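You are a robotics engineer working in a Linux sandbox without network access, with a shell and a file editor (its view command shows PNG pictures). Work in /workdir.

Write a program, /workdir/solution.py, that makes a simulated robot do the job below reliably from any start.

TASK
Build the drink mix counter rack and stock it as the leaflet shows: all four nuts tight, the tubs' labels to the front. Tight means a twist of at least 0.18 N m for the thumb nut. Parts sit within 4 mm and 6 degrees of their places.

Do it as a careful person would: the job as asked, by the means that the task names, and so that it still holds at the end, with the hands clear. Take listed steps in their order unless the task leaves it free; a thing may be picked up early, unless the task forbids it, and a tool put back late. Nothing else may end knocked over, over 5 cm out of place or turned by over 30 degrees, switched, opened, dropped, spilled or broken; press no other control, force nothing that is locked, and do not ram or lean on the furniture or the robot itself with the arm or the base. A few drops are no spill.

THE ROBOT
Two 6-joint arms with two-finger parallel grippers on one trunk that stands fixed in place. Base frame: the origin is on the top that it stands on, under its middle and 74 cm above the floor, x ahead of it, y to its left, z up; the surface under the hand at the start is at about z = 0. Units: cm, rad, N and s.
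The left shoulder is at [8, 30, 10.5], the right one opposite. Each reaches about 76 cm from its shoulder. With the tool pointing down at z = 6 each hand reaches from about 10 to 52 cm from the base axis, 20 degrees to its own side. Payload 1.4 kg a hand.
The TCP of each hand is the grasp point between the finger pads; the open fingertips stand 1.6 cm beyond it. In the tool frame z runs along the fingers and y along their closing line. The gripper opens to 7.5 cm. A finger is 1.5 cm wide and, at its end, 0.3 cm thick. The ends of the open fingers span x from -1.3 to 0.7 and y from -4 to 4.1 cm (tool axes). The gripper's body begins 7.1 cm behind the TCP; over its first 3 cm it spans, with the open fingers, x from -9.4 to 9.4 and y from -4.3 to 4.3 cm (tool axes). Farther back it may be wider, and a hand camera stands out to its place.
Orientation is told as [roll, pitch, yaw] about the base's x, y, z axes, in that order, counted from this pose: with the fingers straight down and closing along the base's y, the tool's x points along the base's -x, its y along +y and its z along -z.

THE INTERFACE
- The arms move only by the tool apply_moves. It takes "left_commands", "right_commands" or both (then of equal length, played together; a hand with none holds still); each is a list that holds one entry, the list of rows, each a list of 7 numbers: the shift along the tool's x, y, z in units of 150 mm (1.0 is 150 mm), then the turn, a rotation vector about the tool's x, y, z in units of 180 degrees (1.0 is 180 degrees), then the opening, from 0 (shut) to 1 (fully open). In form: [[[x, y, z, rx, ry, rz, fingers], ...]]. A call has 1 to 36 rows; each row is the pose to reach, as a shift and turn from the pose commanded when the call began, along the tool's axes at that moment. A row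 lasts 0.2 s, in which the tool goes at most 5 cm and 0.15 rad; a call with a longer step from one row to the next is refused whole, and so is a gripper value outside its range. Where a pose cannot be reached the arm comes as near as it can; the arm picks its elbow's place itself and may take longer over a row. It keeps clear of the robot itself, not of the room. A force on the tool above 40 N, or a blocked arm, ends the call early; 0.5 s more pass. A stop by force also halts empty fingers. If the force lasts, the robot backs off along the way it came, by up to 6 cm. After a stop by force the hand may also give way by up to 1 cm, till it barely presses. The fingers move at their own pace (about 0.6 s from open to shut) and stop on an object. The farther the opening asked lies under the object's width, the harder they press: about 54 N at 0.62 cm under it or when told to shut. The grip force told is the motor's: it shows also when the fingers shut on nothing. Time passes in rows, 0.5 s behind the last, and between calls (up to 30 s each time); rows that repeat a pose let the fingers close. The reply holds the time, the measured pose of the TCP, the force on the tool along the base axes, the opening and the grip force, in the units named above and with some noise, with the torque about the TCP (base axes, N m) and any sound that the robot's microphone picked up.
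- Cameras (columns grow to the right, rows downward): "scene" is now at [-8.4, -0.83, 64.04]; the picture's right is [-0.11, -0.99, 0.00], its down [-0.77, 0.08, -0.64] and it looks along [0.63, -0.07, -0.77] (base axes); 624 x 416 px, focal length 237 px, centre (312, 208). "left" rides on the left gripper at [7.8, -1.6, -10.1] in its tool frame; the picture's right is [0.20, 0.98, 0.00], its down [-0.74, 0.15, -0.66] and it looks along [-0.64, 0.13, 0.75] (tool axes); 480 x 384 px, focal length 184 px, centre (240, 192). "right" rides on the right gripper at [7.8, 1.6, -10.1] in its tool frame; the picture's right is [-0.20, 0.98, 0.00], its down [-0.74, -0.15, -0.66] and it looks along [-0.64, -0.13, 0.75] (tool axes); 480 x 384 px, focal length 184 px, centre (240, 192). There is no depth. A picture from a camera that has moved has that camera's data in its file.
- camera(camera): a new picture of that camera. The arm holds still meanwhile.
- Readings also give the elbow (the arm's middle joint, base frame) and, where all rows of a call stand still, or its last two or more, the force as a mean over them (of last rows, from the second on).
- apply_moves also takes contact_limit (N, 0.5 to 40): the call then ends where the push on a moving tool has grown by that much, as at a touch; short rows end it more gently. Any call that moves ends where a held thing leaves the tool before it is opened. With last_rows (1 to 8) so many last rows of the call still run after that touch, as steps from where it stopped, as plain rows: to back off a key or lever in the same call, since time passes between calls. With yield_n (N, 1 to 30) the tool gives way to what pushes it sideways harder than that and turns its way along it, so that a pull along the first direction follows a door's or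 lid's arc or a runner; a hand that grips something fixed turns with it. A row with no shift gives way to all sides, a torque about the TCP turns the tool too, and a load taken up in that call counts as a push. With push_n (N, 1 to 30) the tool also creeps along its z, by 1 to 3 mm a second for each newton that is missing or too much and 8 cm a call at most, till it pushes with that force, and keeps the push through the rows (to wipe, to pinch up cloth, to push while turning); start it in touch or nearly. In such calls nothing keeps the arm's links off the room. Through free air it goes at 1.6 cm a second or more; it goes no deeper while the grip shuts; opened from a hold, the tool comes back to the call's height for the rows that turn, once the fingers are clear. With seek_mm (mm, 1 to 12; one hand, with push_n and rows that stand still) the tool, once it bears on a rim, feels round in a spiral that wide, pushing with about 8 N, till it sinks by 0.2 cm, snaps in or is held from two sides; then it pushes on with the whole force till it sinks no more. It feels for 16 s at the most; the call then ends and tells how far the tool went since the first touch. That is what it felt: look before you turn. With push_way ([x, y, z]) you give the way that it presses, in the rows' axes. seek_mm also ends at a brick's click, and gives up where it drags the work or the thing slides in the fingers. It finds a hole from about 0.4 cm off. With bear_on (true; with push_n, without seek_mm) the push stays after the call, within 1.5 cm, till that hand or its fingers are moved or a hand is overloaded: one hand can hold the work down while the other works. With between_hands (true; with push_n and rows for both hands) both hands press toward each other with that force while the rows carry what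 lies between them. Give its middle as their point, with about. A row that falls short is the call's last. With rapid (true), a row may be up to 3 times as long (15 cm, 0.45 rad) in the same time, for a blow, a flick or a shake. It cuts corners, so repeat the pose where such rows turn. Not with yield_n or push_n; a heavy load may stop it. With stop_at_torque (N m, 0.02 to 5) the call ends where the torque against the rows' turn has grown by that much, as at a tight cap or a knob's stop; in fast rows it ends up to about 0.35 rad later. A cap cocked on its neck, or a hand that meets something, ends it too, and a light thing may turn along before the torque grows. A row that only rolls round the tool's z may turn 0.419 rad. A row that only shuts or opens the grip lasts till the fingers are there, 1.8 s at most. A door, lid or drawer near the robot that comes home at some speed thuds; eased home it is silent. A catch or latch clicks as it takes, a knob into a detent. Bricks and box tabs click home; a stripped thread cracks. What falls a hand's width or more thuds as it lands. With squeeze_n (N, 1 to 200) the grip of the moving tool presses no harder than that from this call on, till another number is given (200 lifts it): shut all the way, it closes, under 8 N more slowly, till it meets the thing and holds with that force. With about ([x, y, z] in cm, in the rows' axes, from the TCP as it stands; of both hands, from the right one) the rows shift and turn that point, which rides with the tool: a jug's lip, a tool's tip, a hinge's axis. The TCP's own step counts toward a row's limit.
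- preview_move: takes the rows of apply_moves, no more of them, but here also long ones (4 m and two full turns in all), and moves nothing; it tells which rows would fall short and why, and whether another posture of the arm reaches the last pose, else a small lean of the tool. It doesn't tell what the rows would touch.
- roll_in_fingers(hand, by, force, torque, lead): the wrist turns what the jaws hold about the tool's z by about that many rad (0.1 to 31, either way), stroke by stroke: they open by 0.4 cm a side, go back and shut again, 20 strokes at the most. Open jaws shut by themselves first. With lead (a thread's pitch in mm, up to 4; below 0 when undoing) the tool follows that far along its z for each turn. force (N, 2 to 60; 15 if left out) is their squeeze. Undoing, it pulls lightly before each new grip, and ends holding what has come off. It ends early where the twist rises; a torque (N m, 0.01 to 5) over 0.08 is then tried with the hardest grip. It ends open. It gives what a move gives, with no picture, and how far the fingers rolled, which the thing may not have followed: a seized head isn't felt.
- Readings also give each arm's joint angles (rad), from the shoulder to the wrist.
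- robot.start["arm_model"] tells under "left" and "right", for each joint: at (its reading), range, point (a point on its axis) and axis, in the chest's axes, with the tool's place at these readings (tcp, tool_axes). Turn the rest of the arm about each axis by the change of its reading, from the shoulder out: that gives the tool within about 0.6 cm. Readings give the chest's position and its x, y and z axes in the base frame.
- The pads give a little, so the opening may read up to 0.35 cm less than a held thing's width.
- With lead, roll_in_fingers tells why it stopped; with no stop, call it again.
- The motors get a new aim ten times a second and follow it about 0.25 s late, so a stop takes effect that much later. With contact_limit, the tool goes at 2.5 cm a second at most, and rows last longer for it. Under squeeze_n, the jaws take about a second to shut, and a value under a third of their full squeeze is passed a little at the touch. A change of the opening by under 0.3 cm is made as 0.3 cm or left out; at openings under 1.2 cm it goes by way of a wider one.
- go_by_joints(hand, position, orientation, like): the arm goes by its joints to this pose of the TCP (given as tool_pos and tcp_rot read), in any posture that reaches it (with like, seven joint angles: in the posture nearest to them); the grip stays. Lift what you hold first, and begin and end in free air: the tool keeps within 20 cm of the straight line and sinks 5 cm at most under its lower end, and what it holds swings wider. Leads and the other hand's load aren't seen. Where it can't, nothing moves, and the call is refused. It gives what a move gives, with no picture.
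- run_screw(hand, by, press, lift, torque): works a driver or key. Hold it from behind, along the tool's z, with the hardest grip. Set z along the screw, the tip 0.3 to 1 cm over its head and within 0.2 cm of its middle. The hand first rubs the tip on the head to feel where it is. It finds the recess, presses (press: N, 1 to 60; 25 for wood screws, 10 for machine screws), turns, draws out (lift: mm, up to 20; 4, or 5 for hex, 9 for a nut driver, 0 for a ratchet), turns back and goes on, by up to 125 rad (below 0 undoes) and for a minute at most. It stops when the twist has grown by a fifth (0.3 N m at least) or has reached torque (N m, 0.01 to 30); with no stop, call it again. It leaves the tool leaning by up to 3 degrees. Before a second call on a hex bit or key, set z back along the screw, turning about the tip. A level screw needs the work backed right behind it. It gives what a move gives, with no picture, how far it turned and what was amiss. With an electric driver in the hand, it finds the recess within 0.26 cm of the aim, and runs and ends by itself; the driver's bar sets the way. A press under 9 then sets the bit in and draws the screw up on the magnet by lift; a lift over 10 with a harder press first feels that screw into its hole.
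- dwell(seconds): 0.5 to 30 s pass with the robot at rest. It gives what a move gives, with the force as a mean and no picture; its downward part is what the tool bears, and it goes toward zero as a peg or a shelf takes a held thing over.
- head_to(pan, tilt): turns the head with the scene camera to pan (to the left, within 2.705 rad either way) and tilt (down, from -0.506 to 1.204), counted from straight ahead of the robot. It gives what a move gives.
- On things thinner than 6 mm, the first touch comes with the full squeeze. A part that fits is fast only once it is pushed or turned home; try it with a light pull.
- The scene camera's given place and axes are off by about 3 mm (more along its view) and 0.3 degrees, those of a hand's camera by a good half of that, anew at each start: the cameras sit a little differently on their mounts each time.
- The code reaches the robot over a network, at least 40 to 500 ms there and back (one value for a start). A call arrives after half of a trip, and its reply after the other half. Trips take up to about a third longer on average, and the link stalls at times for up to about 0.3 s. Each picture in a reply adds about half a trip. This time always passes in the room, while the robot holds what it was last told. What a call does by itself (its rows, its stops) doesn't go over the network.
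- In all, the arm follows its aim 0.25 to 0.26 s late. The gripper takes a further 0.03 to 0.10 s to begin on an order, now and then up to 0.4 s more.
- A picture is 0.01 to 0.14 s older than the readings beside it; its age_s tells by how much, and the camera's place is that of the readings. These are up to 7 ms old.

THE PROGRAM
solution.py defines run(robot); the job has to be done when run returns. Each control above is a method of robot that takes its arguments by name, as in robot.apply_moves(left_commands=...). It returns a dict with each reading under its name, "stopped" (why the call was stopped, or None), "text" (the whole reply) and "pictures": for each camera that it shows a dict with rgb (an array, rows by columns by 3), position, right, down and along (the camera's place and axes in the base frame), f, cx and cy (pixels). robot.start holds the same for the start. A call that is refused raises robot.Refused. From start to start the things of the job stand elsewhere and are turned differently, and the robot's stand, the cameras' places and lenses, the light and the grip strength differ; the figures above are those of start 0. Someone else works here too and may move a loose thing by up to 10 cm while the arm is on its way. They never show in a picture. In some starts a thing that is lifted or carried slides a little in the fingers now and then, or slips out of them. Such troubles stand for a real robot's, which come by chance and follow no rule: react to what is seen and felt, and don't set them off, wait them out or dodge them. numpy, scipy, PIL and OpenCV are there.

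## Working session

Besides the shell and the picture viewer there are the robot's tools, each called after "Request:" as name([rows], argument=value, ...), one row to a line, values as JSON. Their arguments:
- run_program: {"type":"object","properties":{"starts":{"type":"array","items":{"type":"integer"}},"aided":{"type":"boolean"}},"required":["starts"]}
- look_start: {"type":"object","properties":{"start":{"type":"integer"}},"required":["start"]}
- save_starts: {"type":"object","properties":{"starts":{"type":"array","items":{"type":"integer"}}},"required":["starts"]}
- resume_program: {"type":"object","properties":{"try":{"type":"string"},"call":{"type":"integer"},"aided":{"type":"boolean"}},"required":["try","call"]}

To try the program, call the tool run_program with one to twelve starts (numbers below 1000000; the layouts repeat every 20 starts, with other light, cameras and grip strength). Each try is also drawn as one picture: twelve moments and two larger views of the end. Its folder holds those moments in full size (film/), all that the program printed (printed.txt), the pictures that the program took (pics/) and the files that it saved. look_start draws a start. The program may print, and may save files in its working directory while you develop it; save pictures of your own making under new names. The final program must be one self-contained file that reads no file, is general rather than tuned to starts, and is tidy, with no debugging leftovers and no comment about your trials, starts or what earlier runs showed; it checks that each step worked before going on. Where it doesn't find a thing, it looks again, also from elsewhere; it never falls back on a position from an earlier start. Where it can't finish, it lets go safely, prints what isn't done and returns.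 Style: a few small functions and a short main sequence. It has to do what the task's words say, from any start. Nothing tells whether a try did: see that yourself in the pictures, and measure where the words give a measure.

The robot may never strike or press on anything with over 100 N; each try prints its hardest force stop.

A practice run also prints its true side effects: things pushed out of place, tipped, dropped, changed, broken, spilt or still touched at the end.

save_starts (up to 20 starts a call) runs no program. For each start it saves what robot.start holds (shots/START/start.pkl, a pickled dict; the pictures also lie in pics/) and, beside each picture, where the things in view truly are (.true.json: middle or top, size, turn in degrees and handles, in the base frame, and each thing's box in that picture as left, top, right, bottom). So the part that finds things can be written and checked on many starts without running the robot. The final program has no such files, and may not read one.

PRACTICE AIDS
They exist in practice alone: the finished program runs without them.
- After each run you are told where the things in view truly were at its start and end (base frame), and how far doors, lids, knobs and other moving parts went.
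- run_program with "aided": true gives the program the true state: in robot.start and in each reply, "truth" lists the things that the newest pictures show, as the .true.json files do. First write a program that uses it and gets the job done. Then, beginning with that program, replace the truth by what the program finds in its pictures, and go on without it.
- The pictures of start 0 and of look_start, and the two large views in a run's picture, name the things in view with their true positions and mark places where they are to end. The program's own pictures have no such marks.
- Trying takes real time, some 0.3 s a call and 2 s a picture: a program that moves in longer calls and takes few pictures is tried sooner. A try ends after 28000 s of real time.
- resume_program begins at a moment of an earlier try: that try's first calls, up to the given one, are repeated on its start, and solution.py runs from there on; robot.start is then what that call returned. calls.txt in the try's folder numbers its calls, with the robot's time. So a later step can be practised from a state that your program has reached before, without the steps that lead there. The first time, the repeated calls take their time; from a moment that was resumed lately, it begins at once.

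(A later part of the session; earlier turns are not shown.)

```bash
cd /workdir; ls; wc -l src/*; cat tools/build.sh
```

```text
dev
o001.jpg
o002.jpg
o003.jpg
o004.jpg
o005.jpg
o006.jpg
o007.jpg
o008.jpg
o009.jpg
o010.jpg
o011.jpg
o012.jpg
o013.jpg
o014.jpg
o015.jpg
o016.jpg
o017.jpg
o018.jpg
o019.jpg
o020.jpg
o021.jpg
pics
runs
shots
solution.py
src
start0
tools
view
   259 src/a_shapes.py
   374 src/b_belief.py
   354 src/c_arm.py
   266 src/d_world.py
   237 src/e_find.py
   467 src/f_handle.py
   231 src/g_steps.py
   181 src/h_build.py
    96 src/i_nuts.py
    45 src/j_tubs.py
   115 src/k_main.py
  2625 total
#!/bin/bash
# build.sh [dev files...] -> solution.py
cd /workdir
cat src/[a-z]_*.py "$@" > solution.py
cp solution.py tools/sol.py
```

```bash
cd /workdir; cat src/j_tubs.py src/k_main.py
```

```text
# ---------------------------------------------------------------- the tubs

STOCK = {"upper": "lemon", "lower": "orange"}
IN_POCKET = spread((0.13, 0.13, 0.015), (0.2, 0.2, 1))


def pocket(world, level, place):
    """The pose of a tub that stands in that pocket with its label to the front."""
    shelf = across(*[stud(world, side, level)[:3, 3] for side in (-1, 1)])
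    return shelf @ shift(place * POCKET, 0, SHELF_FLOOR)


def find_label(world, tub):
    """Looks at the tub's wall, if need be from several sides, till its turn is known well enough to plan by."""
    for facing in ((-0.9, 0, 0.4), (-0.3, 0.9, 0.4), (-0.3, -0.9, 0.4)):
        if label_doubt(tub) > 25:
            look_at(world, tub, facing)


def stock(world, level, place):
    """Sets a tub of the right flavour into that pocket, with its label to the front."""
    def way(height):
        return shift(z=height + 1.4) @ pocket(world, level, place)

    goal, tubs = pocket(world, level, place), world.loose("tub", STOCK[level])
    if (tub := world.at("tub", goal)) and tub.placed:
        return
    for tub in tubs:
        find_label(world, tub)
    _, tub, arm, _, _ = pick(world, tubs, [(goal, 0)])
    carry_over(world, arm, tub, lambda: way(0), 0)
    watch(world, arm, carry(goal, np.r_[ring(2.2, 2), ring(2.2, 7)]), -1.5 * goal[:3, 1])
    enter(world, arm, tub, way, (0, 0, 0), 1.15, 0.75)
    for _ in range(5):
        arm.advance(way(-1.35) @ inv(tub.mean))
        check_load(world, arm, tub)
        miss = offset(tub, way(-1.35))
        log("   floor", miss / spread(1, 1))
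        if norm(miss[:3]) > 0.7 or norm(miss[:2]) < 0.14 and miss[2] < 0.2 and norm(miss[3:]) < 2 * DEG:
            break
    if norm(miss[:3]) > 0.5:
        raise Trouble(f"the {tub} does not go down into its pocket")
    leave(world, arm, tub, pocket(world, level, place), IN_POCKET)


# ---------------------------------------------------------------- the job

POCKETS = list(itertools.product(STOCK, (0, 1, -1)))


def check_rack(world):
    """Looks over the rack with both hands, and sets the sign and the tubs right if they have shifted."""
    parts, front = world.all("sign") + world.all("tub"), -world.the("base").pose()[:3, 1]
    for _ in range(3):
        unseen = [part for part in parts if part.placed]
        for part in unseen:
            part.loosen(part.play)
        for arm in world.arms:
            go_and_see(world, world.work_with(arm), np.array([top_of(part).mean(0) for part in parts]), 24, 4, 2 * front)
            seen = world.study(world.view(arm), [part for part in parts if part.placed])
            unseen = [part for part in unseen if part not in seen or not seen[part].fits]
        for part in parts:
            if part in unseen or part.placed and not sits(world, part, 1.3):
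                inspect(world, part)
            part.placed = part.placed and sits(world, part, 1.3)
            log("   check", part, part.placed, part.seat is not None and offset(part, world.the("base").pose() @ part.seat) / spread(1, 1))
        if all(part.placed for part in parts):
            return
        if world.loose("sign"):
            fit_sign(world)
        for level, place in POCKETS:
            stock(world, level, place)
    raise Trouble("the sign or a tub does not stay at its place")


def put_away(world, thing):
    """Sets a held part down on the table, or if it cannot stand there, in the holder."""
    def way(height):
        return holder.pose() @ local @ shift(z=CHANNEL_TOP - PLATE + height)

    arm = thing.parent
    if thing.kind in LOOSE:
        move_on_table(world, best_plan(world, thing, free_spots(world, thing, [arm])))
    else:
        holder, local = vacant_slots(world, thing)[0]
        carry_over(world, arm, thing, lambda: way(0), 0)
        enter(world, arm, thing, way, (0, 0, 0), 1.8, 1.2)
        let_go(world, arm, thing, holder, PLAY_IN_SLOT[thing.kind])


def free_hands(world, keep=()):
    """Draws the hands clear of what they touch, and puts away what they hold, except for these kinds."""
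    for arm in world.arms:
        held = next(iter(world.load(arm)), None)
        if held and holds_it(arm, held):
            if world.clearance(arm, arm.q)[0] < 1:
                arm.slide(shift(z=3) @ arm.pose(), 0.6)
            continue
        if held:
            held.attach(None)
            held.missing = True
        if arm.opening == 0:
            arm.grip(arm.gap + 1)
        if world.clearance(arm, arm.q)[0] < 1:
            back_off(world, arm)
    for thing in world.things:
        if isinstance(thing.parent, Arm) and thing.kind not in keep:
            put_away(world, thing)


def recover(world):
    """Clears up after a trouble, and finds what has been lost. At first, a frame or the sign stays in the hand."""
    free_hands(world, keep=() if world.troubles == 4 else ("frame", "sign"))
    for thing in world.things:
        if thing.missing and world.surveyed:
            find_again(world, thing)


def attempt(world, step, *arguments):
    """Does the step, and tries anew after a trouble. Returns None, or the last trouble if it never worked."""
    for world.troubles in range(8):
        try:
            if world.troubles:
                recover(world)
            step(world, *arguments)
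            return None
        except (Trouble, world.robot.Refused, ValueError, IndexError) as trouble:
            last = trouble
            log("TROUBLE", step.__name__, trouble, "" if isinstance(trouble, Trouble) else traceback.format_exc())
    return last


def withdraw(world):
    free_hands(world)
    for arm in world.arms:
        world.park(arm)


SIDES = {1: "right", -1: "left"}
JOB = {"clearing the view": [swing_aside], "finding the parts": [look_around], "setting the base": [set_base],
       **{f"the {name} frame": [fit_frame, side] for side, name in SIDES.items()},
       **{f"the {level} shelf": [fit_shelf, level] for level in STEPS},
       **{f"the {level} {name} nut": [fit_nut, side, level] for level in STEPS for side, name in SIDES.items()},
       "the sign": [fit_sign],
       **{f"{STOCK[level]} tub {k % 3 + 1}": [stock, level, place] for k, (level, place) in enumerate(POCKETS)},
       "the last check": [check_rack]}


def run(robot):
    world, steps = World(robot), list(JOB)
    expect_parts(world)
    while steps and not (trouble := attempt(world, *JOB[steps[0]])):
        steps.pop(0)
    if steps:
        print(f"Stopped, as {trouble}. Not done: {', '.join(steps)}.")
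    world.surveyed = False
    if trouble := attempt(world, withdraw):
        print(f"The hands are not clear, as {trouble}.")
```

```bash
cd /workdir; cat src/b_belief.py
```

```text
# ---------------------------------------------------------------- what is known, and how well

class Belief:
    """The filter's covariance. Each member keeps its own mean, and has `slots`, `mean` and `nudge`."""

    def __init__(self):
        self.cov = np.zeros((0, 0))
        self.members = []

    def join(self, member, sigma):
        first = len(self.cov)
        self.cov = np.pad(self.cov, (0, len(sigma)))
        self.members.append(member)
        slots = np.arange(first, len(self.cov))
        self.loosen(slots, sigma)
        return slots

    def loosen(self, slots, sigma, keep=1.0):
        self.cov[slots] *= np.reshape(keep, (-1, 1))
        self.cov[:, slots] *= keep
        self.cov[slots, slots] += np.square(sigma)

    def means(self):
        return [member.mean for member in self.members]

    def set_means(self, means, change=None):
        for member, mean in zip(self.members, means):
            member.mean = mean
            if change is not None:
                member.nudge(change[member.slots])

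    def measure(self, H, surprise, sigma):
        gain = self.cov @ H.T @ np.linalg.inv(H @ self.cov @ H.T + np.diag(np.square(sigma)))
        self.set_means(self.means(), gain @ surprise)
        self.shrink(gain @ H @ self.cov)

    def shrink(self, amount):
        self.cov -= (amount + amount.T) / 2


class Thing:
    """A part, whose pose is kept in its parent's frame: the table's (None), a hand's or another part's."""

    def __init__(self, belief, kind, local, play, parent=None, flavour=None):
        self.belief, self.kind, self.flavour, self.parent = belief, kind, flavour, parent
        self.shape, self.mean, self.play = SHAPES[kind], local, play
        self.slots = belief.join(self, play)
        self.placed, self.missing, self.confirmed = False, True, False
        self.clues, self.seat, self.ruled_out = 0.0, None, []

    def __str__(self):
        return f"{self.flavour} {self.kind}" if self.flavour else self.kind

    @property
    def lost(self):
        return self.missing or isinstance(self.parent, Thing) and self.parent.lost

    def nudge(self, change):
        if change.any():
            self.mean = self.mean @ from_twist(change)

    def pose(self):
        return self.parent.pose() @ self.mean if self.parent else self.mean

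    def place(self):
        return self.pose()[:3, 3]

    def jacobian(self):
        J = self.parent.jacobian() if self.parent else np.zeros((6, len(self.belief.cov)))
        J[:, self.slots] += adjoint(self.pose())
        return J

    def relative_jacobian(self, other):
        """How this part's twist against another member, in its own axes, hangs on the filter's state."""
        return adjoint(inv(self.pose())) @ (self.jacobian() - (other.jacobian() if other else 0))

    def doubt(self):
        """How unsure its place in its parent is, in cm."""
        variances = np.diag(self.belief.cov)[self.slots]
        return np.sqrt(variances[:3].sum() + variances[3:].sum() * self.shape.radius ** 2 * (not self.shape.round))

    def rides_on(self, other):
        return self is other or isinstance(self.parent, Thing) and self.parent.rides_on(other) or self.parent is other

    def attach(self, parent):
        change = np.eye(len(self.belief.cov))
        change[self.slots] = self.relative_jacobian(parent)
        self.belief.cov = change @ self.belief.cov @ change.T
        self.mean = inv(parent.pose()) @ self.pose() if parent else self.pose()
        self.parent = parent

    def clasp(self, arm, grasp, play):
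        """The fingers have shut on it, which centres it between them and squares its flat faces."""
        self.attach(arm)
        self.play = play
        self.loosen(play)
        H = np.zeros((6, len(self.belief.cov)))
        H[:, self.slots] = adjoint(inv(grasp))
        rows = [1] if self.shape.round else [1, 3, 5]
        self.belief.measure(H[rows], -to_twist(self.mean @ grasp)[rows], spread(0.05, 0.5)[rows])

    def loosen(self, sigma):
        """It may have moved: about its own origin, or if it is held, about the fingers' pads with z upright."""
        root = np.diag(sigma)
        if isinstance(self.parent, Arm):
            up = self.parent.pose()[2]
            root = adjoint(inv(self.mean) @ turn(y=np.arctan2(up[0], up[2]))) @ root
        self.belief.cov[np.ix_(self.slots, self.slots)] += root @ root.T

    def put(self, parent, local, sigma):
        """Forgets where it was."""
        self.parent, self.mean = parent, local
        self.belief.loosen(self.slots, sigma, keep=0.0)

    def pin(self, local, sigma):
        """Tells the filter where it must lie; a sigma may be huge where nothing is known."""
        H = np.zeros((6, len(self.belief.cov)))
        H[:, self.slots] = np.eye(6)
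        self.belief.measure(H, to_twist(inv(self.mean) @ local), sigma)

    def rest_on(self, floor):
        """Tells the filter that its lowest edge lies on a floor of that height; a frame may lean on something."""
        points = carry(self.pose(), self.shape.middles)
        lowest = points[points[:, 2].argmin()]
        H = np.r_[0, 0, 1, lowest[1], -lowest[0], 0] @ self.jacobian()
        self.belief.measure(H[None], [floor - lowest[2]], [0.1 if self.shape.round else 1.0])


class Head:
    """The scene camera, a little off its given pose."""
    side = "scene"

    def __init__(self, belief):
        self.belief, self.mean, self.given = belief, np.zeros(6), np.eye(4)
        self.slots = belief.join(self, spread((0.3, 0.3, 0.5), 0.3))

    def nudge(self, change):
        self.mean = self.mean + change

    def view(self, picture):
        self.given = given_pose(picture)
        return View(picture, self)

    def camera_pose(self):
        return self.given @ from_twist(self.mean)

    def camera_jacobian(self):
        J = np.zeros((6, len(self.belief.cov)))
        J[:, self.slots] = adjoint(self.camera_pose())
        return J


# ---------------------------------------------------------------- pictures

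FITS = 0.55


def given_pose(picture):
    axes = Rotation.from_matrix(np.array([picture["right"], picture["down"], picture["along"]]).T)
    return pose(axes.as_matrix(), picture["position"])


class Lens:
    def __init__(self, picture):
        self.focal = picture["f"]
        self.centre = np.array([picture["cx"], picture["cy"]]) - 0.5
        self.height, self.width = picture["rgb"].shape[:2]

    def project(self, points):
        return points[..., :2] / np.maximum(points[..., 2:], 0.5) * self.focal + self.centre

    def rays(self, pixels):
        pixels = np.atleast_2d(pixels)
        return np.c_[(pixels - self.centre) / self.focal, np.ones(len(pixels))]

    def index(self, pixels):
        whole = np.rint(pixels).astype(int)
        return np.clip(whole[..., 1], 0, self.height - 1), np.clip(whole[..., 0], 0, self.width - 1)

    def open_part(self, hulls=()):
        """A mask of the picture without its border and without the hulls (points in the camera's frame)."""
        mask = np.zeros((self.height, self.width), np.uint8)
        for hull in hulls:
            cv2.fillConvexPoly(mask, cv2.convexHull(np.rint(self.project(hull)).astype(np.int32)), 1)
        mask = cv2.dilate(mask, np.ones((7, 7)))
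        mask[:3] = mask[-3:] = mask[:, :3] = mask[:, -3:] = 1
        return mask == 0


class View(Lens):
    """A picture, ready for looking up edges."""
    BINS = 12

    def __init__(self, picture, owner, hulls=()):
        super().__init__(picture)
        self.owner, self.free, self.rgb = owner, self.open_part(hulls), picture["rgb"]
        self.smooth = cv2.GaussianBlur(self.rgb.astype(np.float32), (0, 0), 0.6)
        gain = 19 / (cv2.GaussianBlur(self.smooth.mean(2), (0, 0), 4)[..., None] + 50)
        self.slope_x, self.slope_y = cv2.Sobel(self.smooth, -1, 1, 0) * gain, cv2.Sobel(self.smooth, -1, 0, 1) * gain
        self.edge_maps = None

    def edge_distance(self, pixels, tangents):
        """How far each pixel lies from an edge that runs along its tangent."""
        if self.edge_maps is None:
            x, y = self.slope_x, self.slope_y
            xx, xy, yy = (cv2.GaussianBlur((a * b).mean(2), (0, 0), 0.7) for a, b in ((x, x), (x, y), (y, y)))
            angle, size = np.arctan2(2 * xy, xx - yy) / 2, 10 * np.sqrt(np.hypot(xx - yy, 2 * xy))
            edges = cv2.Canny((size * np.cos(angle)).astype(np.int16), (size * np.sin(angle)).astype(np.int16),
                              30, 60, L2gradient=True) > 0
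            alike = [edges & self.free & (abs(np.sin(angle - k * np.pi / self.BINS)) < 0.25) for k in range(self.BINS)]
            self.edge_maps = np.array([cv2.distanceTransform(np.uint8(~e), cv2.DIST_L2, 3) for e in alike])
        bins = np.rint(np.arctan2(tangents[..., 0], -tangents[..., 1]) * self.BINS / np.pi).astype(int) % self.BINS
        return self.edge_maps[(bins, *self.index(pixels))]

    def mismatch(self, pixels, tangents, cap):
        """From 0 to 1: how badly each set of edge pieces (the last axis) fits the picture."""
        cost = np.minimum(self.edge_distance(pixels, tangents) / cap, 1)
        return np.where(self.free[self.index(pixels)], cost, 0.65).mean(-1)

    def nearest_edges(self, pixels, tangents, reach):
        """For each edge piece: its normal, the way along that to an edge of the picture, and a weight."""
        normals = np.c_[-tangents[:, 1], tangents[:, 0]] / norm(tangents, axis=1)[:, None]
        steps = np.arange(-reach - 0.5, reach + 0.6, 0.5)
        probes = (pixels[:, None, None] + steps[:, None, None] * normals[:, None, None]
                  + np.array([[-0.75], [-0.25], [0.25], [0.75]]) * tangents[:, None, None])
        probes = probes.astype(np.float32).reshape(len(pixels), -1, 2)
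        slope = sum(cv2.remap(part, probes, None, cv2.INTER_CUBIC) * normals[:, k, None, None]
                    for k, part in enumerate((self.slope_x, self.slope_y)))
        size = np.sqrt((slope.reshape(len(pixels), -1, 4, 3).mean(2) ** 2).mean(2))
        before, at, after = size[:, :-2], size[:, 1:-1], size[:, 2:]
        merit = (at > before) * (at >= after) * (at > 2.5) * at / (at + 12) * np.exp(-1.5 * (steps[1:-1] / reach) ** 2)
        best = np.arange(len(pixels)), merit.argmax(1)
        found = merit[best] > 0
        bend = np.minimum(before[best] - 2 * at[best] + after[best], -1e-6)
        way = steps[best[1] + 1] + 0.25 * (before[best] - after[best]) / bend
        return normals, way * found, found * at[best] / (at[best] + 8)


def hidden(eye, points, solids, balls):
    """Which points lie behind one of the solids (shape, pose) or balls (x, y, z, radius)."""
    rays = points - eye
    length = norm(rays, axis=1)
    centres = np.r_[balls[:, :3], np.reshape([carry(T, shape.centre) for shape, T in solids], (-1, 3))] - eye
    radii = np.r_[balls[:, 3], [shape.radius for shape, _ in solids]]
    along = np.clip(rays @ centres.T / length[:, None], 0, length[:, None])
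    pierced = (centres ** 2).sum(1) - 2 * along * (rays @ centres.T) / length[:, None] + along ** 2 < radii ** 2
    result = pierced[:, :len(balls)].any(1)
    for (shape, T), near in zip(solids, pierced[:, len(balls):].T):
        near = near & ~result
        if near.any():
            result[near] = shape.hides(carry(inv(T), eye), carry(inv(T), points[near]))
    return result


class Sighting:
    """The edge pieces of one part that a view should show."""

    def __init__(self, view, thing, solids, balls):
        self.view, self.thing = view, thing
        T, eye = thing.pose(), view.owner.camera_pose()[:3, 3]
        self.middles, self.halves = thing.shape.edges(carry(inv(T), eye))
        self.update()
        shown = view.free[view.index(self.pixels)] & (self.points[:, 2] > 3) & (norm(self.tangents, axis=1) > 0.4)
        if shown.any():
            shown[shown] = ~hidden(eye, carry(T, self.middles[shown]), solids, balls)
        self.middles, self.halves, self.count = self.middles[shown], self.halves[shown], shown.sum()
        self.update()
        self.quality, self.fits = 0.0, False

    def update(self):
        """Projects the pieces, and finds how their pixels go with a twist of the part."""
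        M = inv(self.view.owner.camera_pose()) @ self.thing.pose()
        self.points = carry(M, self.middles)
        self.pixels = self.view.project(self.points)
        self.tangents = self.view.project(carry(M, self.middles + self.halves)) - self.pixels
        depth = np.maximum(self.points[:, 2], 0.5)[:, None, None]
        by_shift = (M[:2, :3] - self.points[:, :2, None] / depth * M[2, :3]) * self.view.focal / depth
        self.flow = np.concatenate([by_shift, np.cross(self.middles[:, None], by_shift)], axis=2)

    def by_state(self):
        return adjoint(inv(self.thing.pose())) @ (self.thing.jacobian() - self.view.owner.camera_jacobian())

    def plain(self):
        """Whether enough of the part shows, and near enough, to tell where it has gone."""
        return self.count > 0.3 * len(self.thing.shape.middles) and norm(self.points, axis=1).mean() < 45

    def evidence(self):
        """How much strong edge of the picture the part explains, for its size: about 1 if it is right."""
        self.update()
        _, way, weight = self.view.nearest_edges(self.pixels, self.tangents, 1.5)
        lengths = norm(self.tangents, axis=1) * norm(self.points, axis=1) / self.view.focal
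        return (weight * np.exp(-4 * way ** 2) - 0.25) @ lengths / self.thing.shape.radius

    def slop(self):
        """The error that all pieces share, however many there are."""
        cm = 0.005 + 0.25 * norm(self.points, axis=1).mean() / self.view.focal
        return spread(cm, cm / self.thing.shape.radius / DEG)

    def doubt(self):
        """The expected error of the projection, in pixels."""
        H = self.by_state()
        return np.sqrt(np.einsum("nij,jk,nik->n", self.flow, H @ self.thing.belief.cov @ H.T, self.flow).mean())


def anneal(cost, samples, sigma, cap, rounds=7, crowd=1500):
    """Narrows the samples down to the one of least cost(samples, cap); cap is in pixels and shrinks."""
    for k in range(rounds):
        best = samples[np.argsort(cost(samples, max(2.5, cap * 0.72 ** k)))[:crowd // 40]]
        noise = RANDOM.normal(size=(crowd, len(sigma))) * sigma * 0.35 * 0.66 ** k
        samples = np.r_[best, best[RANDOM.integers(len(best), size=crowd)] + noise]
    return best[0]


def coarse_fit(belief, sightings):
    """The likely change of state that lays the sightings best on the picture's edges."""
    view, H = sightings[0].view, np.vstack([s.by_state() for s in sightings])
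    values, vectors = np.linalg.eigh(H @ belief.cov @ H.T)
    useful = values > 1e-10
    root = vectors[:, useful] * np.sqrt(values[useful])
    flow = np.concatenate([s.flow @ root[6 * k:6 * k + 6] for k, s in enumerate(sightings)])
    some = RANDOM.permutation(len(flow))[:160]
    pixels, tangents = (np.concatenate([getattr(s, name) for s in sightings])[some] for name in ("pixels", "tangents"))
    left, sizes, right = np.linalg.svd(flow[some].reshape(-1, root.shape[1]), full_matrices=False)
    modes = (left * sizes)[:, :7].T

    def cost(z, cap):
        return view.mismatch(pixels + (z @ modes).reshape(len(z), -1, 2), tangents, cap) + 0.003 * (z ** 2).sum(1)

    sigma = np.ones(len(modes))
    z = anneal(cost, RANDOM.normal(size=(5000, len(modes))) * 1.3, sigma, min(14, 2 + sizes[0] / np.sqrt(len(some))))
    return belief.cov @ H.T @ (vectors[:, useful] / np.sqrt(values[useful])) @ right[:7].T @ z


def fit(belief, sight, things, needed=FITS):
    """Updates the filter by the edges of these things, if they show where they may be. `sight` makes a Sighting."""
    before, change = belief.means(), np.zeros(len(belief.cov))
    sightings = [s for s in map(sight, things) if s.count >= 10]
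    if sightings and np.mean([s.doubt() for s in sightings]) > 1.3:
        change = coarse_fit(belief, sightings)
    for stage, reach in enumerate((3, 3, 2, 2, 1.5, 1.5)):
        belief.set_means(before, change)
        if stage in (0, 3):
            sightings = [s for s in map(sight, things) if s.count >= 10]
        if not sightings:
            break
        for s in sightings:
            s.update()
        H = np.vstack([s.by_state() for s in sightings])
        slop = np.diag(np.concatenate([s.slop() for s in sightings]) ** 2)
        prior, so_far = H @ belief.cov @ H.T + slop, H @ change
        edges = [s.view.nearest_edges(s.pixels, s.tangents, reach) for s in sightings]
        step = np.zeros(len(H))
        for _ in range(4):
            information, pull = np.zeros_like(prior), np.zeros(len(H))
            for k, (s, (normals, way, weight)) in enumerate(zip(sightings, edges)):
                own, J = slice(6 * k, 6 * k + 6), np.einsum("ni,nij->nj", normals, s.flow)
                miss = way - J @ step[own]
                s.quality = np.mean((weight > 0) & (abs(miss) < 0.8))
                weight = 1.5 * weight / (1 + (miss / (0.3 * reach)) ** 2) * (stage < 3 or s.quality > 0.9 * needed)
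                information[own, own], pull[own] = J.T * weight @ J, J.T * weight @ way
            blend = np.linalg.inv(np.eye(len(H)) + information @ prior)
            force = blend @ (pull + information @ so_far)
            step = prior @ force - so_far
        change = belief.cov @ H.T @ force
    if sum(s.count for s in sightings if s.quality >= needed) > 0.4 * sum(s.count for s in sightings):
        belief.set_means(before, change)
        belief.shrink(belief.cov @ H.T @ blend @ information @ H @ belief.cov)
        for s in sightings:
            s.fits = s.quality >= needed
    else:
        belief.set_means(before)
    return {s.thing: s for s in sightings}
```

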